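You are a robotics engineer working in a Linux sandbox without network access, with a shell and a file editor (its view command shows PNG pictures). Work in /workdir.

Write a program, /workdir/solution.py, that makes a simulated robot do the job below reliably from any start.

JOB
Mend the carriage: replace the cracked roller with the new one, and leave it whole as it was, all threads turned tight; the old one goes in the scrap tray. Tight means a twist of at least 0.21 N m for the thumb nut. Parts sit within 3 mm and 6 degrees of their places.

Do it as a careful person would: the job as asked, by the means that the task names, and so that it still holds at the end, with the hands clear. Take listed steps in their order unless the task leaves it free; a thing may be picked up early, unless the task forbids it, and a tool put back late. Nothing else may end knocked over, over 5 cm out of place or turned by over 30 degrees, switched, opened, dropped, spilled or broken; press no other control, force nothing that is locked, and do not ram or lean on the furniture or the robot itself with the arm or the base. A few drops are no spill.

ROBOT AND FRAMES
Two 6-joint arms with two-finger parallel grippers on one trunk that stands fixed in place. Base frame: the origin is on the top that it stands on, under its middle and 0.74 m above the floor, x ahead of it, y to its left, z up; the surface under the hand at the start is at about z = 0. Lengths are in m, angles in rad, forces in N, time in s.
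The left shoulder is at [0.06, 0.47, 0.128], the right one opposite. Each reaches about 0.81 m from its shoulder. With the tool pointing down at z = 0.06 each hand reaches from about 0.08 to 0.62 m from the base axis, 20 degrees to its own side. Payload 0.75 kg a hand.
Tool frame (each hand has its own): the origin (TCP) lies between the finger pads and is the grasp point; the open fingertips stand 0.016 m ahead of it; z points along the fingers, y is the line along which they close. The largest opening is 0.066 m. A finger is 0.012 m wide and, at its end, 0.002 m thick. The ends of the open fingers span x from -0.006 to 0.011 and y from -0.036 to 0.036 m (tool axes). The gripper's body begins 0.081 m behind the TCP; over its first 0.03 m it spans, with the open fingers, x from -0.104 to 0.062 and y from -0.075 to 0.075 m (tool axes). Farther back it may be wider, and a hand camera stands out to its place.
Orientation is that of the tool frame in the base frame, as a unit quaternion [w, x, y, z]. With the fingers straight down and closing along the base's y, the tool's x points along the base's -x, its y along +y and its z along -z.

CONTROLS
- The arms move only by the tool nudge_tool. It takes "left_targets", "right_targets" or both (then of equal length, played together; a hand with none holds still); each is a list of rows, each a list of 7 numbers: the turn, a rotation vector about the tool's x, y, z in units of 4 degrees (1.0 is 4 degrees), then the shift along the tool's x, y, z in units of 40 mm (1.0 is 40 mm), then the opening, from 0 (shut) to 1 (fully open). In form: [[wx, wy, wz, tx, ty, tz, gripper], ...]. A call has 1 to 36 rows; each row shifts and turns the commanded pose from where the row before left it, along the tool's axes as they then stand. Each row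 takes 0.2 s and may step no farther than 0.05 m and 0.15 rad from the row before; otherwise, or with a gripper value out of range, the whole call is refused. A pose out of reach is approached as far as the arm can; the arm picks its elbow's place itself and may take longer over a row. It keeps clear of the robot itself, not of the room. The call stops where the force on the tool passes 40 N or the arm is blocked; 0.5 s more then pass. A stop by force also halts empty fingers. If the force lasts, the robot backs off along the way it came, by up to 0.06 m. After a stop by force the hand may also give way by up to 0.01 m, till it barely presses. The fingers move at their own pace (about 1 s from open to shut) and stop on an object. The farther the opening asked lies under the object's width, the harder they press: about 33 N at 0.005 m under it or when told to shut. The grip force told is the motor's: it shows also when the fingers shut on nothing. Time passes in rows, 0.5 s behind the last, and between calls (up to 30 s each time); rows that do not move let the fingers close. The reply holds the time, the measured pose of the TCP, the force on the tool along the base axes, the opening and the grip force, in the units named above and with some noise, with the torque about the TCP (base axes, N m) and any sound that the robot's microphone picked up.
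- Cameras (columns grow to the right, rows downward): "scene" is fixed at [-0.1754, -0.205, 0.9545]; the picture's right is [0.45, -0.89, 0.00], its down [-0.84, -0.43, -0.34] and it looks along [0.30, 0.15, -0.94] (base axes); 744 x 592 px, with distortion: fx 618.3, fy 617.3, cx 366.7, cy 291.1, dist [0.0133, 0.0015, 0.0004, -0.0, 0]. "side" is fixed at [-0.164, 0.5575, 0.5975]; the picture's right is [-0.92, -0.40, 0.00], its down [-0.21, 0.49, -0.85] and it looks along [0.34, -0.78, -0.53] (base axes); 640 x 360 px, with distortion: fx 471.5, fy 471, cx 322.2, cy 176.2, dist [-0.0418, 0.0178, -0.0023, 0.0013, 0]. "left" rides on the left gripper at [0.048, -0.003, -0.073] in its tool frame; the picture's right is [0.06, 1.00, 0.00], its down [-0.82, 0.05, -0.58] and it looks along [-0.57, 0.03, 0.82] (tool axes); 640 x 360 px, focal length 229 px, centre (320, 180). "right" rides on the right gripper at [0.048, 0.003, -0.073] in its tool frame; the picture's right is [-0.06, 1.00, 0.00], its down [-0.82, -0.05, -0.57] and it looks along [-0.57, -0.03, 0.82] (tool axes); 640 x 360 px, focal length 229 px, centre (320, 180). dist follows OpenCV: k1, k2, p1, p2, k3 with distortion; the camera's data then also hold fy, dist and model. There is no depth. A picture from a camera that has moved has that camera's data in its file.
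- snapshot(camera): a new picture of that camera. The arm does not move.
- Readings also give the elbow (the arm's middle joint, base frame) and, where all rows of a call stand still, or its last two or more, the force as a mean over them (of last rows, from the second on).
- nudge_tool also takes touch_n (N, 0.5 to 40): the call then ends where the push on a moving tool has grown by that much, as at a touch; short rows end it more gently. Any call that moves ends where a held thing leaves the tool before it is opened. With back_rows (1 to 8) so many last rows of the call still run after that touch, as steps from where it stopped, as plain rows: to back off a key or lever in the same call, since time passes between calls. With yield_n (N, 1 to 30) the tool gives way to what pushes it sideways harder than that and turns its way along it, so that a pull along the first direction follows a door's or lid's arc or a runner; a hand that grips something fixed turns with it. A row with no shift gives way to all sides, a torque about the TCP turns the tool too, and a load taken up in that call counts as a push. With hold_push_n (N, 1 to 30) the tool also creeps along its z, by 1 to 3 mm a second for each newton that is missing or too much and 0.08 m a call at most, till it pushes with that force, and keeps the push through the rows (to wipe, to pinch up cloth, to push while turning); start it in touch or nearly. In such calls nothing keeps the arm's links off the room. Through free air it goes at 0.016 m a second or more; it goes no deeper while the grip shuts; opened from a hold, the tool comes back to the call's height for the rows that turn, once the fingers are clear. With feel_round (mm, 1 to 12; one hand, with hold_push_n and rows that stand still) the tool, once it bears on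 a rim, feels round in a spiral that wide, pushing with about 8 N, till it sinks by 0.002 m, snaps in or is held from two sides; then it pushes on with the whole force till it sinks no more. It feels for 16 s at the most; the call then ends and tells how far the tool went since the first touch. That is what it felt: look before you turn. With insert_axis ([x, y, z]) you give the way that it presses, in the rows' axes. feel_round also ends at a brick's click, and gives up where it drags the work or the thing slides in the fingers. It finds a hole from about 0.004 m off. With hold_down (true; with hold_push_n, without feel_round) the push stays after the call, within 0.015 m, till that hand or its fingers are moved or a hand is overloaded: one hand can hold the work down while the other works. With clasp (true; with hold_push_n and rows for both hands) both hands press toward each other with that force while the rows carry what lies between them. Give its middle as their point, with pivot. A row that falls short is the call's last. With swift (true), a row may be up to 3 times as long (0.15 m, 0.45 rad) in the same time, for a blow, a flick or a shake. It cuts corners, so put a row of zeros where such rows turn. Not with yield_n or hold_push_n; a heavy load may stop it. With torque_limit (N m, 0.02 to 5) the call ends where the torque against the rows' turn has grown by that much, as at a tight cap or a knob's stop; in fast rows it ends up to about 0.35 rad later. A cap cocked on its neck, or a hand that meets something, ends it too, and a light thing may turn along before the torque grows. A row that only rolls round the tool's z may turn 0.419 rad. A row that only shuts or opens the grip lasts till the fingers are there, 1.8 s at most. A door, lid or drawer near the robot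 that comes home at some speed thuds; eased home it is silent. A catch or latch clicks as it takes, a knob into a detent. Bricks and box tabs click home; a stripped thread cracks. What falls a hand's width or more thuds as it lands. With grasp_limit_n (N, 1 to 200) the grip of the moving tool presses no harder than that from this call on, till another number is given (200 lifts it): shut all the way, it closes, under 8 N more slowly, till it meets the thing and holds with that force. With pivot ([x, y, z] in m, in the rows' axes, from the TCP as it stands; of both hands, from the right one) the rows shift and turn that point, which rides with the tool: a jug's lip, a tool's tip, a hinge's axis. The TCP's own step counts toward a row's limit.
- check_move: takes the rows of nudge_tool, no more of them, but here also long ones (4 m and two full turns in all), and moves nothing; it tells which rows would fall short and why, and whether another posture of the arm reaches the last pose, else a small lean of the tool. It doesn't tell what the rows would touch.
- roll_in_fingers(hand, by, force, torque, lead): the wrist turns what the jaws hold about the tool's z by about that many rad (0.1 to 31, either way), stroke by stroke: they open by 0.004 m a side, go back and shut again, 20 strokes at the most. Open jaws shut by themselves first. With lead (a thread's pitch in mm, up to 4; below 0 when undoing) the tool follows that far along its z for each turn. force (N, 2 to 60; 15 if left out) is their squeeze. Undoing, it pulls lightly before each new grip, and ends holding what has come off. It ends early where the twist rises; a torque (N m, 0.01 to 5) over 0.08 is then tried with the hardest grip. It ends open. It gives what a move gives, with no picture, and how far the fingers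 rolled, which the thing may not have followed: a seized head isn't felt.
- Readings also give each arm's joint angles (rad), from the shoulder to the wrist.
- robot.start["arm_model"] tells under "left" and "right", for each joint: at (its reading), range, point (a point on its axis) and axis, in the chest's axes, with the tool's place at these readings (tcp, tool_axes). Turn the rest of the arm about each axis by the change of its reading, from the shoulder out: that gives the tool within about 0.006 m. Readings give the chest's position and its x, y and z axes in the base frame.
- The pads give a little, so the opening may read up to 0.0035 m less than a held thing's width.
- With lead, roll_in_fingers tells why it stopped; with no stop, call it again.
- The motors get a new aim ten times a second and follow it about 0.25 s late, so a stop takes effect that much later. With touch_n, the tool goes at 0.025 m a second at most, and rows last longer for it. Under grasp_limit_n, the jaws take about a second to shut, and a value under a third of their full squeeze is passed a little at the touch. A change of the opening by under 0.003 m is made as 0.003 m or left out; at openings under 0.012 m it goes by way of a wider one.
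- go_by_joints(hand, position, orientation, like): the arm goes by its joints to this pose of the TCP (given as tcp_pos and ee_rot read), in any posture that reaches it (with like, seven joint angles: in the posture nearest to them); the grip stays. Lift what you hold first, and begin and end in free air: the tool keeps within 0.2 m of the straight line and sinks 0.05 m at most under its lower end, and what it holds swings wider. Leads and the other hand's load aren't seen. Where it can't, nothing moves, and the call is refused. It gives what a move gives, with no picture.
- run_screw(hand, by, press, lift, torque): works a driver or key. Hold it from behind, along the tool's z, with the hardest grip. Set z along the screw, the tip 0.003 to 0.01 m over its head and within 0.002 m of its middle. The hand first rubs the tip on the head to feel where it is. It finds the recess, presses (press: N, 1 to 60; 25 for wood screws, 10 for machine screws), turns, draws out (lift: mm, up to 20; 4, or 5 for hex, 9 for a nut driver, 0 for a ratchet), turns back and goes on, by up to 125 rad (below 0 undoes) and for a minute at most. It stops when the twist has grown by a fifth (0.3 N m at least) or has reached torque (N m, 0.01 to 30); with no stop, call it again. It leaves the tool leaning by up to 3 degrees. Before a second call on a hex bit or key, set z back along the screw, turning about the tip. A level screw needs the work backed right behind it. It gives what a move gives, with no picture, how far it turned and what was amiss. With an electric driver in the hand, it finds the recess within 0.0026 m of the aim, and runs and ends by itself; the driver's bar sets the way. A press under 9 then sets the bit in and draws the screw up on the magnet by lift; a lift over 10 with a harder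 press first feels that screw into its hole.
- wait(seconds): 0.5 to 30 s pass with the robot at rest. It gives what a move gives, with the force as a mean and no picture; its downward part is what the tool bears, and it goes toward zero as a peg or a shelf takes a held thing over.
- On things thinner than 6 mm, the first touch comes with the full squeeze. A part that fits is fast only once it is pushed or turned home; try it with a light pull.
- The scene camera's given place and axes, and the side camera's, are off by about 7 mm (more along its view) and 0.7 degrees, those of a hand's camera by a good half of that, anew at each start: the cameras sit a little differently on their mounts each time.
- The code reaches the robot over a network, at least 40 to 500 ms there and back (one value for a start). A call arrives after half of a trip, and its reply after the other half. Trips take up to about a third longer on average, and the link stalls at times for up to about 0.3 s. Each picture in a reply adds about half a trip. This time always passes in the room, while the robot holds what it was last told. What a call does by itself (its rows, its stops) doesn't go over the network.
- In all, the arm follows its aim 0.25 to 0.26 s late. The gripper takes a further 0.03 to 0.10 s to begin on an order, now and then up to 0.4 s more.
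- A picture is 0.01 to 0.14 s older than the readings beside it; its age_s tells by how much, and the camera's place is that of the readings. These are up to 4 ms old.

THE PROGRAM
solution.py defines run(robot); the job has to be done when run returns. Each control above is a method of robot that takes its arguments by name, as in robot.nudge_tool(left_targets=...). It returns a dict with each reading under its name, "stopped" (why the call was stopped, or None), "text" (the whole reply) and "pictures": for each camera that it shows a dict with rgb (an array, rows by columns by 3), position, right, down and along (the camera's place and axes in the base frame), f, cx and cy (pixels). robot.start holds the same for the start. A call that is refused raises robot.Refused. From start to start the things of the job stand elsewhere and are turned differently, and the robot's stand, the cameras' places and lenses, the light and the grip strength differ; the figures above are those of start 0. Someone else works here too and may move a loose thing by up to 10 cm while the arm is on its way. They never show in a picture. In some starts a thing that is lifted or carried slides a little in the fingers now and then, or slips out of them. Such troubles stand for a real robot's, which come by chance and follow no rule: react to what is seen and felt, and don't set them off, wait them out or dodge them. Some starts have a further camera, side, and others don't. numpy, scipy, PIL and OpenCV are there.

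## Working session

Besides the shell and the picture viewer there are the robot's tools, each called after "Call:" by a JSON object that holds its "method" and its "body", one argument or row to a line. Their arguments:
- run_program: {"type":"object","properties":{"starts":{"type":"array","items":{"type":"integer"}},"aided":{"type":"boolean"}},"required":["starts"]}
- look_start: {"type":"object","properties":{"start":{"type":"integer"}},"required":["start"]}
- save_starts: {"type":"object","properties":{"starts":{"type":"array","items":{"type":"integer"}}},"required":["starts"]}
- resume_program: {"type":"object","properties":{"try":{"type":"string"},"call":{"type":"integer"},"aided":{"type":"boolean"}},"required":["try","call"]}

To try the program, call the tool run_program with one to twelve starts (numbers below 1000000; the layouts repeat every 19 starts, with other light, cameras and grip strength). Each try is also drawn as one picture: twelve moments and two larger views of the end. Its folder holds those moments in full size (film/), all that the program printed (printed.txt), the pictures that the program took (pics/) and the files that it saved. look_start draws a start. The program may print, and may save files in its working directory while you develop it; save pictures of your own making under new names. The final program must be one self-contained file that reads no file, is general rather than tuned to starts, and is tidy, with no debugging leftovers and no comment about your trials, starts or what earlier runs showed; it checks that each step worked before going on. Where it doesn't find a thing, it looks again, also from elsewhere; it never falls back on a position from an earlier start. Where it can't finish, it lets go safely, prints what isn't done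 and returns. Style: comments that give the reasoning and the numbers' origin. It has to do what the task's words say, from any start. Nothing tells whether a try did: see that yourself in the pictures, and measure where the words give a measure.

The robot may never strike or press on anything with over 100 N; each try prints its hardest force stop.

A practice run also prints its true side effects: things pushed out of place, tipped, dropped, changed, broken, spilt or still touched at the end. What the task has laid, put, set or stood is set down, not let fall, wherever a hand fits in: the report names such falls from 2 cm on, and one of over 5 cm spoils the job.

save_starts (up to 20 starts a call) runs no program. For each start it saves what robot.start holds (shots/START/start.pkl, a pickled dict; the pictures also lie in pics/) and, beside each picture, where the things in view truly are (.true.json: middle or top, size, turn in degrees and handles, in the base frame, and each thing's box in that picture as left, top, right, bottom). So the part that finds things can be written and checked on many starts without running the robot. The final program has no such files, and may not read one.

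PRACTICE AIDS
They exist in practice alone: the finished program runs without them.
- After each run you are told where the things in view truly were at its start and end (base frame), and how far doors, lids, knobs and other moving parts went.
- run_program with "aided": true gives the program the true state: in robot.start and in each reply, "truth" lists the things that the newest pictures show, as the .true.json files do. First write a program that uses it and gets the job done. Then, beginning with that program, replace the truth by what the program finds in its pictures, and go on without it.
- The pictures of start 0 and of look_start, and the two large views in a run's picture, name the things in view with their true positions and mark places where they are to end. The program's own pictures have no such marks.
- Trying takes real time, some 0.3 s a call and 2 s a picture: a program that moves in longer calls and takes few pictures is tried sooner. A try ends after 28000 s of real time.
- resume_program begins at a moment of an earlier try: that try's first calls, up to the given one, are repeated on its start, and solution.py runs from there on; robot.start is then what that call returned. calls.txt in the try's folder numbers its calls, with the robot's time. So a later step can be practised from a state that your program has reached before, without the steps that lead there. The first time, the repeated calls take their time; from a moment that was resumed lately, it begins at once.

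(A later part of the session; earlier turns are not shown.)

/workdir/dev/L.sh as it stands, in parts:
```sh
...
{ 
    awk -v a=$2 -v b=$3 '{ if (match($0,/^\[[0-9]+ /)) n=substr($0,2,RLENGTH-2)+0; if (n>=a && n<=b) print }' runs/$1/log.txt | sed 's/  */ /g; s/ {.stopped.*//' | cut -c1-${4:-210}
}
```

```bash
cd /workdir && for s in 224 226 228; do grep ROW runs/026_start$s/log.txt | sed 's/^\[[^]]*\] ROW //'; echo; done
```

```text
undo 0.0
wrist   2.4   5.4   8.3  11.0  13.9  16.9  20.0  22.4  25.5  28.4  31.2  34.1  37.0  39.6
nut     3.0   5.0   8.0  11.0  14.0  17.0  20.0  22.0  25.0  28.0  31.0  34.0  37.0  40.0
T     -0.13 -0.13 -0.10 -0.08 -0.09 -0.07 -0.06 -0.07 -0.07 -0.05 -0.10 -0.07 -0.05 -0.04
Tmean -0.08 -0.05 -0.05 -0.07 -0.05 -0.05 -0.01 -0.05 -0.05 -0.05 -0.05 -0.06 -0.03 -0.04
open   27.0  27.0  27.0  27.0  27.0  27.0  27.0  27.0  27.0  27.0  27.0  27.0  27.0  27.0
tighten 40.0
wrist  -2.4  -5.4  -8.1 -11.1 -13.7 -16.9 -19.6 -22.5 -25.1 -27.7 -30.9 -33.7 -36.6 -39.3 -42.4 -45.3 -48.2 -50.6 -53.8 -56.7
nut    -2.0  -5.0  -8.0 -11.0 -14.0 -17.0 -19.0 -22.0 -24.0 -26.0 -29.0 -32.0 -35.0 -37.0 -40.0 -43.0 -45.0 -48.0 -50.0 -52.0
T      0.04  0.04  0.07  0.08  0.09  0.04  0.08  0.08  0.11  0.09  0.10  0.15  0.07  0.07  0.18  0.17  0.10  0.16  0.25  0.12
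Tmean  0.06  0.07  0.03  0.04  0.06  0.03  0.06  0.02  0.05  0.07  0.03  0.08  0.06  0.07  0.04  0.07  0.13  0.10  0.08  0.13
open   26.4  26.4  26.4  26.4  26.4  26.4  26.4  26.4  26.4  26.4  26.4  26.4  26.4  26.4  26.4  26.4  26.4  26.4  26.4  26.1
tighten more -11.0
wrist  -2.3  -5.2  -7.9 -10.9 -13.7 -16.5 -19.6 -22.4 -25.2 -28.1 -30.9 -33.7 -36.7 -39.5 -42.5 -45.5 -48.0 -51.2 -54.0 -56.8
nut    -3.0  -6.0  -9.0 -11.0 -14.0 -17.0 -20.0 -23.0 -26.0 -28.0 -29.0 -30.0 -31.0 -33.0 -33.0 -33.0 -34.0 -34.0 -34.0 -34.0
T      0.06  0.39  0.09  0.11  0.15  0.23  0.16  0.09  0.16  0.54  0.46  0.46  0.44  0.39  0.34  0.32  0.14  0.23  0.18  0.13
Tmean  0.09  0.13  0.10  0.10  0.12  0.10  0.10  0.10  0.21  0.16  0.13  0.20  0.15  0.18  0.12  0.14  0.20  0.12  0.10  0.10
open   26.4  26.4  26.4  26.4  26.4  26.4  26.4  26.4  26.4  26.4  26.7  26.7  26.7  27.0  27.0  27.0  27.0  26.7  26.7  26.4
undo -45.0
wrist   2.6   5.3   8.4  11.4  14.3  17.0  20.1  22.9  25.4  28.4  31.3  34.1  37.2  39.9  42.9  45.8  48.8  51.4  54.5  57.4
nut     1.0   3.0   5.0   6.0   9.0  12.0  15.0  16.0  19.0  22.0  24.0  27.0  30.0  33.0  36.0  39.0  42.0  45.0  48.0  51.0
T     -0.36 -0.24 -0.41 -0.51 -0.36 -0.29 -0.32 -0.48 -0.34 -0.34 -0.35 -0.12 -0.21 -0.24 -0.26 -0.07 -0.18 -0.10 -0.06 -0.14
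Tmean -0.16 -0.13 -0.12 -0.14 -0.15 -0.10 -0.10 -0.10 -0.18 -0.12 -0.09 -0.10 -0.09 -0.14 -0.10 -0.09 -0.10 -0.05 -0.06 -0.05
open   26.1  26.1  26.1  26.4  26.4  26.4  26.4  26.4  26.4  26.4  26.4  26.4  26.4  26.4  26.4  26.4  26.4  26.4  26.4  26.4
undo more 6.0
wrist   2.5   5.2   8.8  10.9  13.8  16.9  19.4  22.5  25.8  28.3
nut     2.0   5.0   9.0  11.0  14.0  17.0  20.0  23.0  26.0  28.0
T     -0.12 -0.10 -0.12 -0.10 -0.10 -0.06 -0.07 -0.04 -0.05 -0.06
Tmean -0.10 -0.11 -0.02 -0.06 -0.06 -0.09 -0.08 -0.04 -0.05 -0.05
open   26.7  26.7  26.7  26.7  26.7  26.7  26.7  26.7  26.7  26.7

undo 0.0
wrist   2.3   5.1   8.1  10.8  13.9  17.1  19.8  22.3  25.2  27.9  30.7  33.6  36.6  39.5
nut     2.0   5.0   8.0  11.0  14.0  17.0  20.0  22.0  25.0  28.0  31.0  33.0  37.0  39.0
T     -0.14 -0.15 -0.13 -0.14 -0.16 -0.13 -0.06 -0.10 -0.10 -0.11 -0.10 -0.08 -0.08 -0.10
Tmean -0.07 -0.07 -0.03 -0.08 -0.08 -0.03 -0.03 -0.07 -0.07 -0.09 -0.10 -0.06 -0.03 -0.05
open   26.9  26.9  26.9  26.9  26.9  26.9  26.9  26.9  26.9  26.9  26.9  26.9  26.9  26.9
tighten 39.0
wrist  -2.5  -4.8  -8.5 -10.6 -13.5 -16.1 -19.6 -22.3 -25.0 -28.6 -30.6 -33.7 -36.5 -39.3 -42.1 -45.1 -48.1 -51.3 -53.6 -56.7
nut    -2.0  -4.0  -8.0 -10.0 -13.0 -15.0 -19.0 -21.0 -24.0 -26.0 -28.0 -31.0 -34.0 -37.0 -39.0 -42.0 -45.0 -48.0 -50.0 -53.0
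T      0.02  0.06  0.06  0.11  0.06  0.08  0.08  0.08  0.08  0.04  0.05  0.07  0.08  0.06  0.09  0.15  0.09  0.11  0.12  0.13
Tmean  0.05  0.08 -0.04  0.06  0.05  0.04  0.01  0.08  0.08 -0.02  0.07  0.08  0.10  0.10  0.08  0.06  0.05 -0.02  0.08  0.04
open   26.5  26.5  26.5  26.5  26.5  26.5  26.5  26.5  26.5  26.2  26.2  26.2  26.2  26.2  26.2  26.2  26.2  26.2  26.2  26.2
tighten more -14.0
wrist  -2.2  -5.1  -7.9 -11.0 -14.1 -16.5 -19.7 -22.2 -25.2 -27.8 -30.7 -33.5 -36.2 -39.6 -42.1 -45.2 -47.8 -51.1 -53.3 -56.6
nut    -3.0  -5.0  -8.0 -11.0 -14.0 -16.0 -19.0 -20.0 -21.0 -22.0 -23.0 -23.0 -23.0 -23.0 -25.0 -26.0 -26.0 -28.0 -29.0 -30.0
T      0.09  0.21  0.31  0.18  0.31  0.41  0.40  0.53  0.36  0.55  0.50  0.47  0.44  0.27  0.43  0.33  0.34  0.33  0.36  0.40
Tmean  0.10  0.13  0.13  0.11  0.19  0.18  0.13  0.33  0.17  0.34  0.30  0.33  0.31  0.23  0.24  0.20  0.14  0.16  0.24  0.20
open   26.2  26.2  26.2  26.2  26.2  26.2  26.2  26.2  26.5  26.5  26.7  26.7  26.9  26.5  26.5  26.2  26.0  25.8  25.8  25.8
undo -44.0
wrist   2.4   4.9   8.2  11.0  13.4  16.7  19.3  22.3  25.2  28.0  30.9  33.6  36.7  39.3  42.6  45.3  47.9  51.0  53.4  56.8
nut     1.0   2.0   5.0   6.0   8.0  11.0  14.0  17.0  18.0  21.0  24.0  27.0  30.0  33.0  36.0  39.0  42.0  45.0  47.0  51.0
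T     -0.34 -0.44 -0.39 -0.49 -0.50 -0.11 -0.15 -0.17 -0.14 -0.15 -0.17 -0.07 -0.13 -0.07 -0.08 -0.07 -0.10 -0.10 -0.04 -0.10
Tmean -0.12 -0.13 -0.10 -0.09 -0.19 -0.08 -0.12 -0.08 -0.08 -0.08 -0.05 -0.11 -0.07 -0.08 -0.06 -0.09 -0.08 -0.04 -0.08 -0.06
open   26.2  26.2  26.2  26.2  26.2  26.2  26.2  26.2  26.5  26.5  26.5  26.2  26.2  26.2  26.2  26.2  26.2  26.2  26.2  26.2
undo more 6.0
wrist   2.6   5.5   8.3  10.8  14.3  17.1  19.4  22.6  25.1  28.6
nut     3.0   6.0   9.0  11.0  15.0  17.0  20.0  23.0  26.0  29.0
T     -0.07 -0.04 -0.07 -0.09 -0.03 -0.06 -0.10 -0.06 -0.12 -0.02
Tmean -0.03 -0.03 -0.02 -0.06 -0.03 -0.03 -0.07 -0.05 -0.08 -0.07
open   26.9  26.9  26.9  26.9  26.9  26.9  26.9  26.9  26.9  26.9

undo 0.0
wrist   2.4   5.1   8.2  11.4  14.0  16.9  19.7  22.8  25.3  28.4  31.4  34.1  36.7  39.7
nut     3.0   5.0   8.0  11.0  14.0  17.0  20.0  23.0  25.0  28.0  31.0  34.0  37.0  40.0
T     -0.11 -0.07 -0.11 -0.06 -0.12 -0.08 -0.14 -0.07 -0.09 -0.05 -0.07 -0.07 -0.08 -0.07
Tmean -0.04 -0.02 -0.06 -0.09 -0.08 -0.06 -0.04 -0.06 -0.05 -0.05 -0.07 -0.06 -0.09 -0.07
open   26.9  26.9  26.9  26.9  26.9  26.9  26.9  26.9  26.9  26.9  26.9  26.9  26.9  26.9
tighten 40.0
wrist  -2.5  -5.3  -8.0 -10.7 -13.5 -16.6 -19.9 -22.3 -25.4 -28.5 -31.3 -33.6 -36.7 -39.4 -42.2 -45.3 -48.0 -50.7 -53.7 -56.3
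nut    -3.0  -5.0  -8.0 -10.0 -13.0 -16.0 -19.0 -21.0 -24.0 -27.0 -30.0 -32.0 -35.0 -38.0 -40.0 -43.0 -46.0 -47.0 -50.0 -53.0
T      0.05  0.07  0.06  0.04  0.06  0.09  0.08  0.10  0.11  0.05  0.08  0.11  0.10  0.11  0.19  0.07  0.11  0.23  0.24  0.19
Tmean  0.04  0.03  0.10  0.07  0.08  0.07  0.03  0.02  0.06  0.05  0.06  0.05  0.07  0.10  0.03  0.05  0.07  0.13  0.15  0.14
open   26.6  26.6  26.6  26.6  26.6  26.6  26.2  26.2  26.2  26.2  26.2  26.2  26.2  26.2  26.2  26.2  26.2  26.2  26.2  26.2
tighten more -13.0
wrist  -2.4  -5.1  -8.0 -10.9 -13.7 -16.6 -19.5 -22.4 -24.9 -27.9 -30.7 -33.2 -36.3 -39.4 -42.3 -45.1 -47.8 -50.6 -53.9 -56.4
nut    -2.0  -5.0  -8.0 -10.0 -12.0 -14.0 -17.0 -20.0 -22.0 -23.0 -23.0 -24.0 -24.0 -24.0 -27.0 -29.0 -29.0 -30.0 -30.0 -31.0
T      0.40  0.42  0.49  0.47  0.50  0.51  0.10  0.45  0.47  0.53  0.52  0.48  0.40  0.32  0.36  0.43  0.28  0.32  0.34  0.40
Tmean  0.19  0.23  0.24  0.26  0.31  0.29  0.07  0.31  0.28  0.41  0.34  0.32  0.30  0.19  0.11  0.26  0.24  0.15  0.28  0.25
open   26.2  26.2  26.2  26.2  26.2  26.2  26.2  26.2  26.2  26.2  26.6  26.6  26.9  26.6  26.2  26.2  26.2  25.9  25.9  25.9
undo -44.0
wrist   2.3   5.1   7.8  10.4  14.1  16.9  19.5  22.3  25.6  28.5  30.7  34.0  37.4  40.0  42.7  45.7  48.3  51.0  54.2  56.8
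nut     1.0   1.0   4.0   4.0   8.0  11.0  13.0  16.0  19.0  22.0  25.0  28.0  31.0  34.0  37.0  40.0  43.0  45.0  48.0  51.0
T     -0.39 -0.51 -0.53 -0.58 -0.40 -0.17 -0.29 -0.52 -0.21 -0.09 -0.43 -0.11 -0.11 -0.26 -0.22 -0.05 -0.10 -0.08 -0.10 -0.13
Tmean -0.27 -0.32 -0.31 -0.32 -0.13 -0.10 -0.16 -0.28 -0.05 -0.07 -0.25 -0.10 -0.01 -0.05 -0.08 -0.06 -0.10 -0.06 -0.06 -0.06
open   26.2  26.2  26.2  26.2  26.2  26.2  26.2  26.2  26.2  26.2  26.2  26.2  26.2  26.2  26.2  26.2  26.2  26.2  26.2  26.2
undo more 7.0
wrist   2.8   5.9   8.6  11.6  14.4  17.2  20.0  22.8  25.8  28.8
nut     3.0   6.0   9.0  12.0  15.0  17.0  20.0  23.0  26.0  29.0
T     -0.13 -0.04 -0.05 -0.03 -0.03 -0.08 -0.04 -0.10 -0.04 -0.01
Tmean -0.05 -0.04 -0.04 -0.08 -0.09 -0.08 -0.08 -0.06 -0.06  0.00
open   26.6  26.6  26.6  26.6  26.6  26.6  26.6  26.6  26.6  26.6
```

```bash
cd /workdir && ls src dev && wc -l src/*.py && grep -n "TIGHT" -r src | head -20
```

```text
dev:
L.sh
V.pkl
V2.pkl
ba1.py
bare.py
bare2.py
build.sh
cases.py
collect.py
dark.py
devtools.py
ed.py
evalc.py
evalrun.py
exp1.py
exp2.py
exp3.py
fake.py
fake_extra.py
feat.py
fing.pkl
fing1.py
fric1.py
fric2.py
fric3.py
fuzzv.py
hand1.py
init0.py
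jig1.py
kin1.py
mast.py
mont.py
mounts.pkl
phantom.py
plan1.py
plan2.py
rep.py
shape1.py
shape2.py
showc.py
survey.py
t1.py
t2.py
tight.py
tight2.py
tries.py
tries2.py
v.py
vis0.py
vis1.py

src:
05_head.py
10_geometry.py
20_picture.py
30_shapes.py
35_plan.py
40_arm.py
50_bench.py
60_hands.py
70_job.py
80_run.py
    11 src/05_head.py
    86 src/10_geometry.py
   118 src/20_picture.py
   373 src/30_shapes.py
    49 src/35_plan.py
   301 src/40_arm.py
   375 src/50_bench.py
   365 src/60_hands.py
   309 src/70_job.py
     9 src/80_run.py
  1996 total
src/70_job.py:7:TIGHT, TIGHT_ENOUGH = 0.38, 0.31
src/70_job.py:221:        while len(twists) < 20 and highest < TIGHT:
src/70_job.py:232:        for enough in np.linspace(TIGHT, TIGHT_ENOUGH, 8):
```

```bash
cd /workdir && cat dev/build.sh && cat /tmp/exp.py && cat /tmp/drop.py && cat dev/devtools.py
```

```text
#!/bin/bash
# usage: build.sh [tail files...]  -> solution.py
cd /workdir; cat $(ls src/[0-8]*.py) "$@" > solution.py; python3 -m py_compile solution.py
DROP_CHANCE = 0.0; UNDO = ()
def nut_yaw(arm):
    SPY.snapshot(camera=arm.side); t = true_of('nut', arm.tool); return float(t.split()[-1])
def series(arm, label, step, n):
    y0, a0 = nut_yaw(arm), arm.angles[ROLL]; rows = []
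    for _ in range(n):
        arm.roll(step); t1 = arm.torque[2]
        r = SPY.nudge_tool(**{arm.side + '_targets': [[0] * 7] * 4}); arm.take_reply(r)
        rows.append((np.degrees(arm.sign * (arm.angles[ROLL] - a0)), wrapped(nut_yaw(arm) - y0, 360), t1, arm.torque[2], arm.opening * 1000))
    say(label, y0)
    for name, r in zip(('wrist', 'nut  ', 'T    ', 'Tmean', 'open '), np.array(rows).T): say('ROW', name, ' '.join(f'{v:5.2f}' if 'T' in name else f'{v:5.1f}' for v in r))
def main(spy):
    JOB.survey(); arm = JOB.arms[-1]; nut = JOB.bench.nuts[-1]; JOB.calibrate(arm)
    def grab():
        arm.set_grip(opening_for(nut)); JOB.reach_to(arm, grip_on(nut, nut.seat, JOB.carriage_yaw(arm))); JOB.shut_on(arm, nut)
    JOB.hover_over(arm, nut); grab()
    series(arm, 'ROW undo', 0.05, 14); grab()
    series(arm, 'ROW tighten', -0.05, 20); grab()
    series(arm, 'ROW tighten more', -0.05, 20); grab()
    series(arm, 'ROW undo', 0.05, 20); grab()
    series(arm, 'ROW undo more', 0.05, 10)
    arm.set_grip(opening_for(nut)); JOB.rest()
DROP_CHANCE = 0.0; UNDO = range(223, 229)


# ---- development helpers (not part of the final program)
import pickle, time, os, traceback, sys, re
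np.set_printoptions(suppress=True, precision=2, linewidth=200)
REPLAY = None
LOG = True
SPY = None
class Spy:
    def __init__(self, robot, replay=None, upto=0):
        global SPY; SPY = self
        self._r = robot; self.Refused = getattr(robot, 'Refused', Exception); self.n = 0
        self.old = []
        if replay:
            with open(replay, 'rb') as f:
                try:
                    while len(self.old) <= upto: self.old.append(pickle.load(f))
                except EOFError: pass
        self.start = self.old[0][2] if replay else robot.start
        self.last = self.start; self.truth = self.start.get('truth')
        self.file = open('replies.pkl', 'wb') if robot is not None else None
        self.keep('start', {}, self.start)
    def keep(self, name, kw, r):
        if self.file: pickle.dump((name, kw, r), self.file); self.file.flush()
    @property
    def quiet(self): return self._r is not None and self.n < len(self.old) - 1
    def __getattr__(self, name):
        def call(**kw):
            self.n += 1
            if self.n < len(self.old):
                n0, kw0, r = self.old[self.n]
                assert n0 == name, f'replay differs at {self.n}: {n0} / {name}'
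            elif self._r is None: raise SystemExit('end of replay')
            else: r = inject(self._r, name, kw) or getattr(self._r, name)(**kw)
            self.keep(name, kw, r)
            if 'truth' in r: self.truth = r['truth']
            if 't' in r: self.last = r
            extra = {k: v for k, v in r.items() if k not in self.start and k not in ('truth', 'pictures', 'text', 'stopped') and 'taken' not in k and 'allow a turn' not in k and 'mean force' not in k}
            extra.pop('taken', None); extra = {k: v for k, v in extra.items() if 'stop' not in k}
            if r.get('stopped') or extra:
                say('   !', name, {k: v for k, v in kw.items() if 'targets' not in k}, '->', r.get('stopped'), extra)
            return r
        return call
DROP_CHANCE = 0.0
DROPPED = set()
def inject(robot, name, kw):
    """Development only: lets the load fall on the way, to practise getting it back."""
    global RNG
    arm = JOB.busy if 'JOB' in globals() else None
    if name != 'nudge_tool' or not arm or not arm.load or not getattr(SPY, 'travelling', 0) or not DROP_CHANCE: return None
    if 'RNG' not in globals(): RNG = np.random.default_rng([int(x) for x in re.findall(r'\d+', os.getcwd())])
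    key, rows = (arm.load.name, JOB.step), kw[arm.side + '_targets']
    if key in DROPPED or len(rows) < 9 or RNG.random() > DROP_CHANCE: return None
    DROPPED.add(key); k = int(RNG.integers(1, len(rows) - 4))
    wide = min(1, (2 * arm.load.shape.radius + 0.008) / WIDE_OPEN)
    robot.nudge_tool(**{arm.side + '_targets': rows[:k] + [r[:6] + [wide] for r in rows[k:k + 2]]})
    r = dict(robot.nudge_tool(**{arm.side + '_targets': [[0] * 7] * 2})); r['stopped'] = f'INJECTED DROP of {arm.load.name} row {k}/{len(rows)}'
    return r
def say(*a):
    if not SPY.quiet: print(f"[{SPY.n} {SPY.last['t']:.0f}s]", *a)
def mm(v): return np.round(np.asarray(v) * 1000, 1)
def tilt(T): return np.round(np.degrees(T[:2, 2] * np.sign(T[2, 2])), 1)
def show(T): return f"{mm(T[:3,3])} tilt {tilt(T)} yaw {np.degrees(yaw_of(T)):.1f}" if T is not None else 'None'
def draw(picture, fit):
    if SPY.quiet: return
    if not hasattr(picture, 'canvas'):
        picture.canvas = np.ascontiguousarray(cv2.resize(picture.rgb[..., ::-1], None, fx=2, fy=2, interpolation=cv2.INTER_CUBIC).clip(0, 255).astype(np.uint8))
    if False:
        for u, c in zip(fit.seen, fit.close):
            cv2.circle(picture.canvas, tuple(np.round(u * 2 + .5).astype(int)), 1, (0, 0, 255) if c else (255, 255, 0), -1)
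    cv2.imwrite(f'v{SPY.n:03d}.jpg', picture.canvas, [cv2.IMWRITE_JPEG_QUALITY, 85])
def true_of(name, near):
    """True foot pose (jig frame, mm) of the nearest thing of that kind."""
    if not SPY.truth: return ''
    if not hasattr(SPY, 'origin') or callable(SPY.origin):
        found = [t for t in SPY.start.get('truth', []) if t['name'] == 'cup deck']
        SPY.origin = np.r_[found[0]['centre'][:2], 0] if found else np.zeros(3)
    key = [k for k in ('cracked roller', 'roller', 'nut', 'buffer', 'deck', 'tray') if k in name][0]
    half = {'buffer': 0.007, 'tray': 0.013}.get(key, 0.008)
    c = [(np.array(t['centre']) - SPY.origin - (0, 0, half), t) for t in SPY.truth if key in t['name'] and 'centre' in t]
    if not c: return 'true unseen'
    p, t = min(c, key=lambda v: np.linalg.norm(v[0] - near[:3, 3]))
    return f"true {mm(p)} tilt {t.get('tilt')} yaw {t['yaw'] + 90}"
def wrap(cls, name, after=None, before=None):
    if not hasattr(cls, name): return
    f = getattr(cls, name)
    def g(self, *a, **k):
        pre = before(self, *a, **k) if before else None
        r = f(self, *a, **k)
        if after: after(self, r, pre, *a, **k)
        return r
    setattr(cls, name, g)
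LAST = {}
wrap(Fit, '__init__', lambda self, *a, **k: LAST.update(fit=self))
wrap(Plan, 'find', lambda self, r, *a, **k: LAST.update(score=r[1]))
wrap(Arm, 'roll', lambda self, r, pre, *a, **k: LAST.setdefault('twists', []).append(self.torque[2]))
def _placed(self, r, pre, arm, picture):
    d = untwist(inverse(pre) @ arm.tool); f = LAST['fit']; draw(picture, f)
    say(f"    look {arm.side} {show(arm.tool)} | {'ok' if r else 'no'} {f.count} {f.share:.2f} innov {np.degrees(np.linalg.norm(d[:3])):.2f} {mm(d[3:])} chassis {mm(f.state[16:18])} {np.degrees(f.state[18]):.2f}")
wrap(Bench, 'place_camera', _placed, lambda self, arm, picture: arm.tool)
def _measured(self, f, pre, picture, part, guess, *a, **k):
    picture.fits = getattr(picture, 'fits', []) + [f]
def _post(self, f, pre, picture, part):
    if not getattr(self, 'inside', 0):
        _enter(self, picture, part, 'post'); self.inside = 0
        draw(picture, f); say(f"      on post {part.name} {show(f.pose)} n {f.count} {f.share:.2f} {true_of(part.name, f.pose)}")
wrap(Bench, 'measure', _measured); wrap(Bench, 'measure_on_post', _post)
def _enter(self, picture, part, *a, **k):
    self.inside = 1; picture.fits = []
    if not SPY.quiet:
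        arm = [x for x in JOB.arms.values() if np.allclose(x.camera, picture.camera)][0]
        pickle.dump(dict(n=SPY.n, name=part.name, held=part.holder is not None, guess=part.where(), args=a, camera=picture.camera, tool=arm.tool, opening=arm.opening, truth=SPY.truth,
            others=[(p.name, p.where()) for p in self.parts + [self.tray, self.leaflet, self.mast] if p is not part and not p.lost]), CASES); CASES.flush()
    return part.pose
def _located(self, r, pre, picture, part, *a):
    self.inside = 0; fits = picture.fits; f = max(fits, key=lambda f: f.share) if fits else None; draw(picture, f)
    say(f"      locate {part.name} {r} {show(part.pose)} T {np.degrees(tilt_of(part.pose)) if r else 0:.0f} shares", np.array([f.share for f in fits[:16]]), true_of(part.name, part.pose if part.pose is not None else np.eye(4)))
wrap(Bench, 'locate', _located, _enter)
def _load(self, r, pre, picture, part):
    self.inside = 0; fits = picture.fits; draw(picture, max(fits, key=lambda f: f.share)); d = untwist(inverse(pre) @ part.pose); h = part.pose
    slid = np.linalg.norm(d[3:]) > 2 * MM or np.linalg.norm(d[:3]) > 4 * DEG
    say(f"      held {part.name} {show(part.where())} hand {mm(h[:3,3])} {tilt(h)} {'SLID' if slid else ''} shares", np.array([f.share for f in fits]), true_of(part.name, part.where()))
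wrap(Bench, 'measure_load', _load, _enter)
wrap(Bench, 'is_bare', lambda self, r, pre, *a: say('    bare', r) if not r else None)
Bench.lies_on = staticmethod(lambda *a, f=Bench.lies_on: f(*a) or say('    NOT LYING THERE'))
wrap(Bench, 'spot', lambda self, r, pre, picture, thing, *a, **k: say('    spot', thing.name, show(r), f"{LAST['score']:.2f}", '' if getattr(self, 'inside', 0) else true_of(thing.name, r if r is not None else np.eye(4))))
wrap(Arm, 'settle', lambda self, r, pre, target, point=(0, 0, 0), *a, **k: say('    settle', r, 'in', SPY.n - pre, 'off', mm(apply(self.tool, point) - apply(target, point)), 'tilt', tilt(self.tool)), lambda *a, **k: SPY.n)
wrap(Arm, 'set_grip', lambda self, r, pre, *a, **k: say(f'    grip {self.opening*1000:.1f} {SPY.last[self.side + "_grasp_force"]} N {show(self.tool)} F {self.force}') if self.grip == 0 else None)
Arm_roll = Arm.roll
wrap(Arm, 'roll', lambda self, r, pre, *a, **k: say(f'    roll {a[0]:.2f} {show(self.tool)} F {self.force} T {self.torque[2]}', true_of('nut', self.tool)) if self.grip == 0 and abs(a[0]) > 0.1 else None)
wrap(Arm, 'move', lambda self, r, pre, *a, **k: say(f'    move {show(self.tool)} off {mm((self.tool - a[-1])[:3,3])} F {self.force}') if k.get('step', 1) < 0.0035 else None)
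wrap(Arm, 'calibrate_mount', lambda self, r, pre, *a: say('  mount', self.side, r, mm((self.mount @ inverse(self.stated_mount))[:3, 3])))
for _n in 'take set_down thread_on unscrew screw_on put_back put_aside put_in_tray calibrate search turn_nut'.split():
    wrap(Job, _n, None, lambda self, *a, _n=_n, **k: say(_n.upper(), *[x.name if isinstance(x, Thing) else x.side if isinstance(x, Arm) else show(x) if isinstance(x, np.ndarray) else round(x, 4) if isinstance(x, float) else '' for x in a]))
wrap(Job, 'survey', lambda self, r, pre: say('leaflet', self.bench.leaflet.lost, show(self.bench.leaflet.pose), 'mast', show(self.bench.mast.pose)))
wrap(Job, 'find_cracked_roller', lambda self, r, pre, *a: say('cracked', show(r.pose)))
wrap(Job, 'free_turns', lambda self, r, pre, *a: say('  stroke', np.array(r)))
wrap(Job, 'tighten', lambda self, r, pre, arm, nut: say('  twists', np.array(LAST['twists']), true_of('nut', arm.tool)), lambda *a: LAST.update(twists=[]))
wrap(Job, 'best_grip', lambda self, r, pre, arm, part, place, *a: say('    best grip', arm.side, show(r[0]), mm(r[1])) if tilt_of(place) > 0.17 or r[1] < 0.01 else None)
def _travel(self, arm, target, f=Hands.travel):
    SPY.travelling = 1
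    try: f(self, arm, target)
    finally: SPY.travelling = 0
    off = (arm.tool - target)[:3, 3]
    if np.linalg.norm(off) > 7 * MM: say('    arrived', arm.side, 'off', mm(off))
Hands.travel = _travel
def undo_test(label):
    arm, nut = JOB.arms[-1], JOB.bench.nuts[-1]
    JOB.hover_over(arm, nut); JOB.reach_to(arm, grip_on(nut, nut.seat, JOB.carriage_yaw(arm))); JOB.shut_on(arm, nut)
    LAST['twists'] = [arm.torque[2]]
    for _ in range(30): arm.roll(0.025)
    say('UNDO', label, np.array(LAST['twists'])); arm.set_grip(opening_for(nut)); arm.move(backed(arm.tool, HOVER), step=8 * MM)
UNDO = ()
def main(spy):
    undo = int((re.findall(r'\d+', os.getcwd()) or [-1])[-1]) in UNDO
    if undo:
        f = JOB.unscrew; JOB.unscrew = lambda arm, nut: (arm.sign < 0 and undo_test('before'), f(arm, nut))
    JOB.mend()
    if undo: undo_test('after'); JOB.rest()
def run(robot):
    global JOB, CASES
    spy = Spy(robot, *(REPLAY or ())); t0 = time.time(); CASES = open('cases.pkl', 'wb')
    out = sys.stdout
    if LOG: sys.stdout = open('log.txt', 'w', buffering=1)
    try:
        JOB = Job(spy); main(spy); result = 'DONE'
    except Exception as e:
        traceback.print_exc(file=sys.stdout); result = 'FAILED ' + repr(e) + ' in ' + JOB.step
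        if isinstance(e, Trouble): JOB.give_up()
    print(result); sys.stdout = out
    print(f"{result} call {spy.n} sim {spy.last['t']} real {time.time() - t0:.0f} cpu {time.process_time():.0f}")
```

```bash
cd /workdir && cat src/05_head.py src/70_job.py src/80_run.py
```

```text
"""Mends the carriage: changes its cracked roller and puts it together again.

The thumb nuts, the buffers and the deck come off and are parked on the top. The cracked roller
goes into the scrap tray and the new one onto its pin. Then deck, buffers and nuts go back, and
the nuts are turned tight.

The arms' readings are off by millimetres and degrees, far more than a stud forgives. So all work
is done in the frame of the jig that holds the carriage: each picture of a hand camera is fitted
to the jig's edges, which gives the hand's true pose, and to the edges of the part in question.
"""

# ---------------------------------------------------------------- the job

PITCH = 1 * MM       # of the studs' thread, measured
NUT_FREE = 63 * MM   # a nut that is off its thread rests on the stud's tip at this height
# The wrist's torque reading includes up to 0.1 N m of friction, and a mean of three scatters by
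# 0.03, so 0.38 is safely above the 0.21 asked for. The fingers slip on the knurl at about 0.45.
TIGHT, TIGHT_ENOUGH = 0.38, 0.31


class Job(Hands):
    def __init__(self, robot):
        super().__init__(robot)
        self.robot, self.step = robot, "finding the carriage"

    # ---- the start

    def survey(self):
        bench = self.bench
        for arm in self.arms.values():
            arm.calibrate_mount(Picture(self.robot.start["pictures"][arm.side]))
            # Straight back first: the hands may start right next to the leaflet.
            back = arm.tool
            back[0, 3] = min(back[0, 3], 0.24)
            arm.move(back, self.rest_pose(arm))
        for _ in range(3):
            jig = bench.find_jig()
            if jig is not None:
                break
        else:
            raise Trouble("the carriage was not found")
        bench.find_leaflet()
        for thing in (bench.tray, bench.new_roller):
            thing.pose = bench.spot(bench.scene, thing)
            thing.lost = thing.pose is None
        for arm in self.arms.values():
            arm.state[6:10] = *jig[:2, 3], 0, yaw_of(jig)

    def calibrate(self, arm):
        """Two views of the jig, a quarter turn apart, tell the joints' offsets from the jig's place."""
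        along, found = self.carriage_yaw(arm), 0
        for x, y, z, yaw in ((0, 0.05, 0.17, along), (-0.02, 0.05, 0.14, 0), (0, 0.08, 0.14, along),
                             (-0.03, 0, 0.19, 0), (0, 0.03, 0.2, along)):
            self.travel(arm, pointing_down(x, arm.sign * y, z, yaw))
            picture = arm.snapshot()
            if not found:
                arm.calibrate_mount(picture)
            found += self.bench.place_camera(arm, picture)
            if found == 2:
                self.bench.place_robot(inverse(upright(*arm.state[6:10])))
                return
        raise Trouble(f"the {arm.side} hand's camera does not find the jig")

    def find_cracked_roller(self, arm):
        """With the deck off all four rollers show; the worn one has lost its orange."""
        bench = self.bench
        rollers = [roller for roller in bench.rollers if roller.seated]
        for y, z in ((0.04, 0.12), (0, 0.11), (0.06, 0.16)):
            self.travel(arm, pointing_down(0, arm.sign * y, z, self.carriage_yaw(arm)))
            picture, tyre = bench.look(arm), circle(12.5 * MM, ROLLER.height)
            orange = [bench.share_of(picture, "orange", moved(roller.pose, tyre), roller) for roller in rollers]
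            orange = np.nan_to_num(orange, nan=1)
            if min(orange) < 0.3 and sorted(orange)[1] > min(orange) + 0.3:
                return rollers[np.argmin(orange)]
        raise Trouble("the cracked roller was not told from the others")

    # ---- carrying

    def carry(self, arm, part, deliver, arrived):
        """Has `arm` deliver a part, and begins anew whenever it gets away.

        A part that only the other arm reaches, that is held askew or that would not go where it
        should is parked, looked at and taken again.
        """
        fresh = False
        for _ in range(20):
            try:
                if part.lost:
                    self.search(part)
                    part.seated = part.seat is not None and self.is_home(part)
                if not part.holder:
                    if arrived(part):
                        return
                    fresh = True
                    self.take(arm if part.seated else self.hand_for(arm, part) or arm, part)
                if part.holder is arm and sits_square(part) and fresh:
                    deliver(arm, part)
                else:
                    self.park(part.holder, arm)
            except Mishap as mishap:
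                print(f"{mishap}; trying again")
                self.back_off(part)
                fresh = False
        raise Trouble(f"the {part.name} got away too often")

    def back_off(self, part):
        arm = self.busy
        if arm:
            if not arm.load:
                arm.set_grip(opening_for(part))
            try:
                if arm.tool[2, 3] < STUD_TOP + 50 * MM:
                    arm.move(backed(arm.tool, HOVER), step=8 * MM)
            except Mishap as mishap:
                print(mishap)

    def is_home(self, part):
        """Whether it sits on its stud or pin and is down; a nut need only rest on the stud's tip."""
        off = (part.pose - part.seat)[:3, 3]
        high = 2.5 * MM + (NUT_FREE - NUT_SEAT) * (part.shape is NUT)
        return (np.hypot(*off[:2]) < 2.5 * MM and -3 * MM < off[2] < high and tilt_of(part.pose) < 5 * DEG
                and (part.shape.round or abs(wrapped(yaw_of(part.pose), np.pi)) < 3 * DEG))

    def put_aside(self, arm, part):
        def is_parked(part):
            return (tilt_of(part.pose) < 10 * DEG and part.pose[2, 3] < 2 * MM
                    and self.bench.room([part.pose], part.shape.footprint, [self.bench.jig])[0] > 10 * MM
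                    and self.best_grip(arm, part, part.pose)[1] > 5 * MM)

        self.carry(arm, part, lambda *_: self.park(arm, arm), is_parked)

    def put_in_tray(self, arm, part):
        tray = self.bench.tray

        def deliver(*_):
            for _ in range(3):
                if tray.lost:
                    self.search(tray, [arm])
                place = raised(tray.pose, TRAY.floor)
                tools = [tool_for(part, place, yaw) for yaw in YAWS]
                costs = 2 * MM * abs(wrapped(YAWS - self.carriage_yaw(arm)))
                tool, _ = self.choose(arm, tools, costs, opening_for(part))
                if tool is not None and self.set_down(arm, place, yaw_of(tool), "tray"):
                    return
                tray.lost = True
            raise Trouble("the scrap tray is out of reach")

        def is_in_tray(part):
            return not tray.lost and TRAY.beside(apply(inverse(tray.pose), part.middle())) < -20 * MM

        self.carry(arm, part, deliver, is_in_tray)

    def put_back(self, arm, part):
        def deliver(*_):
            self.thread_on(arm, NUT_FREE if part.shape is NUT else part.seat[2, 3])
            if part.shape is NUT:
                self.start_thread(arm)
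            self.let_go(arm)
            part.seated = self.bench.locate(self.bench.look(arm), part, part.seat[:2, 3], 0.03) and self.is_home(part)

        self.carry(arm, part, deliver, lambda part: part.seated)

    # ---- the nuts

    def free_turns(self, arm):
        """How far the hand can turn clockwise (below zero) and anticlockwise from where it is."""
        ends = []
        for turns in np.arange(1, 25) * np.array([[-0.1], [0.1]]):
            tools = [arm.tool @ upright(yaw=-turn) for turn in turns]
            free = ((abs(arm.angles[ROLL] + arm.sign * turns) < arm.limits[ROLL, 1] - 0.25)
                    & (self.bench.room(tools, hand_points(arm.opening), self.bench.tall()) > 2 * MM))
            ends.append(turns[0] * max(2, np.cumprod(free).sum()))
        return np.array(ends)

    def start_thread(self, arm):
        """A quarter turn under a light push makes the thread bite; short of room, it turns back first."""
        stud, pushed = upright(*arm.load.where()[:2, 3]), raised(arm.tool, -1 * MM)
        onward, back = self.free_turns(arm)
        back = np.clip(np.pi / 2 + onward, 0, back)
        turns = np.r_[np.arange(0, back, 0.09), np.arange(back, max(back - np.pi / 2, onward), -0.09)][1:]
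        arm.move(*[stud @ upright(yaw=turn) @ inverse(stud) @ pushed for turn in turns])

    def turn_nut(self, arm, nut, height, **options):
        """Turns a nut stroke by stroke till it should be at that height, or the twist stops it.

        The fingers stay where they grip a tight nut; the 6 mm of thread are less than its head.
        """
        turn = (height - nut.pose[2, 3]) / PITCH * 2 * np.pi
        self.reach_to(arm, grip_on(nut, nut.seat, self.carriage_yaw(arm)))
        arm.set_grip(opening_for(nut))
        first, last = arm.sign * arm.angles[ROLL] + self.free_turns(arm)[::1 if turn > 0 else -1]
        for _ in range(int(np.ceil(turn / (last - first)))):
            arm.roll(first - arm.sign * arm.angles[ROLL])
            # The thread draws the soft arm along, so it is put right now and then.
            arm.settle(grip_on(nut, nut.seat, yaw_of(arm.tool)), within=2 * MM, height_within=2 * MM)
            self.shut_on(arm, nut)
            turned = nut.seat @ upright(yaw=last - first) @ inverse(nut.seat) @ arm.tool
            stopped = arm.roll(last - first, **options)["stopped"]
            if not stopped:
                nut.pose[2, 3] = np.clip(nut.pose[2, 3] + (last - first) / (2 * np.pi) * PITCH, NUT_SEAT, NUT_FREE)
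            if nut.pose[2, 3] == NUT_FREE:  # off its thread it drifts with the hand, and would tip off the stud
                arm.settle(turned, within=1.5 * MM, height_within=2 * MM)
            arm.set_grip(opening_for(nut))
            if stopped:
                break

    def unscrew(self, arm, nut):
        """Turns a good turn more than the thread is long, and sees that the nut has risen."""
        turned = False
        for _ in range(4):
            try:
                self.hover_over(arm, nut)
                if turned and nut.pose[2, 3] > NUT_FREE - 1 * MM:
                    return
                self.turn_nut(arm, nut, NUT_FREE + 1.3 * PITCH)
                turned = True
            except Mishap as mishap:
                print(f"{mishap}; trying again")
                self.back_off(nut)
                if nut.lost:
                    self.search(nut)
                    nut.seated = self.is_home(nut)
                    if not nut.seated:
                        return
        raise Trouble(f"the {nut.name} does not come off")

    def tighten(self, arm, nut):
        """Small steps from a fresh grip, till the twist stays high; gives its highest mean over three steps."""
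        self.reach_to(arm, grip_on(nut, nut.seat, self.carriage_yaw(arm)))
        self.shut_on(arm, nut)
        twists, highest = [], 0.0
        while len(twists) < 20 and highest < TIGHT:
            stopped = arm.roll(-0.05)["stopped"]
            twists.append(arm.torque[2])
            highest = max(highest, sum(twists[-3:]) / 3)
            if stopped:
                break
        arm.set_grip(opening_for(nut))
        return highest

    def screw_on(self, arm, nut):
        """Runs the nut down, sees that it is, and tightens it; a weak grip has to do with a little less."""
        for enough in np.linspace(TIGHT, TIGHT_ENOUGH, 8):
            try:
                self.put_back(arm, nut)
                self.hover_over(arm, nut)
                if nut.pose[2, 3] < NUT_SEAT + 1.5 * MM and self.tighten(arm, nut) >= enough:
                    arm.move(backed(arm.tool, HOVER), step=8 * MM)
                    return
                # The running nut takes under 0.1 N m.
                self.turn_nut(arm, nut, min(nut.pose[2, 3], NUT_SEAT) - 2 * PITCH, torque_limit=0.18)
            except Mishap as mishap:
                print(f"{mishap}; trying again")
                self.back_off(nut)
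        raise Trouble(f"the {nut.name} did not get tight")

    # ---- the order of the work

    def mend(self):
        bench, left, right = self.bench, self.arms[1], self.arms[-1]
        self.survey()
        self.calibrate(left)
        self.calibrate(right)
        self.step = "finding the scrap tray and the new roller"
        for thing in (bench.tray, bench.new_roller):
            if thing.lost:  # the mast's head can hide it from the scene camera
                self.search(thing)
        for arm in (right, left):
            self.step = f"taking off the {arm.side} thumb nut and buffer"
            self.unscrew(arm, bench.nuts[arm.sign])
            self.put_aside(arm, bench.nuts[arm.sign])
            self.put_aside(arm, bench.buffers[arm.sign])
        self.step = "taking off the deck"
        self.put_aside(left, bench.deck)

        self.step = "putting the cracked roller in the scrap tray"
        arm = left if bench.tray.pose[1, 3] > 0 else right
        old, new = self.find_cracked_roller(arm), bench.new_roller
        old.name, old.shape, new.seat, new.post = "cracked roller", OLD_ROLLER, old.seat, old.post
        self.put_in_tray(arm, old)
        self.step = "putting the new roller on"
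        able = [hand for hand in (left, right)
                if hand.angles_for(raised(grip_on(new, new.seat, self.carriage_yaw(hand)), 0.15)) is not None]
        self.put_back(max(able or [arm], key=lambda hand: hand.sign * new.pose[1, 3]), new)

        self.step = "putting the deck back"
        self.put_back(left, bench.deck)
        self.step = "putting the buffers back"
        for arm in (left, right):
            self.put_back(arm, bench.buffers[arm.sign])
        for arm in (right, left):
            self.step = f"screwing on the {arm.side} thumb nut"
            self.screw_on(arm, bench.nuts[arm.sign])
        self.step = "taking the hand away"
        self.rest()

    def give_up(self):
        """Sets a load down, on a free place or else right below, and takes the hand away."""
        arm = self.busy

        def park():
            if arm.load:
                self.park(arm, arm)

        def lower():
            if arm.load:
                arm.move(raised(arm.tool, -arm.load.shape.lowest(arm.load.where())), step=3 * MM, touch_n=15)

        def let_go():
            arm.load = None
            arm.set_grip(WIDE_OPEN)
            arm.move(backed(arm.tool, HOVER), step=8 * MM)

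        for action in (park, lower, let_go, self.rest) if arm else ():
            try:
                action()
            except (Trouble, self.robot.Refused) as trouble:
                print(trouble)


def run(robot):
    job = Job(robot)
    try:
        job.mend()
    except Exception as trouble:  # whatever it is, no part may stay in a hand
        print(f"Not done: {job.step}, and all that follows; {trouble}.")
        job.give_up()
    else:
        print("The carriage is mended, and the cracked roller lies in the scrap tray.")
```

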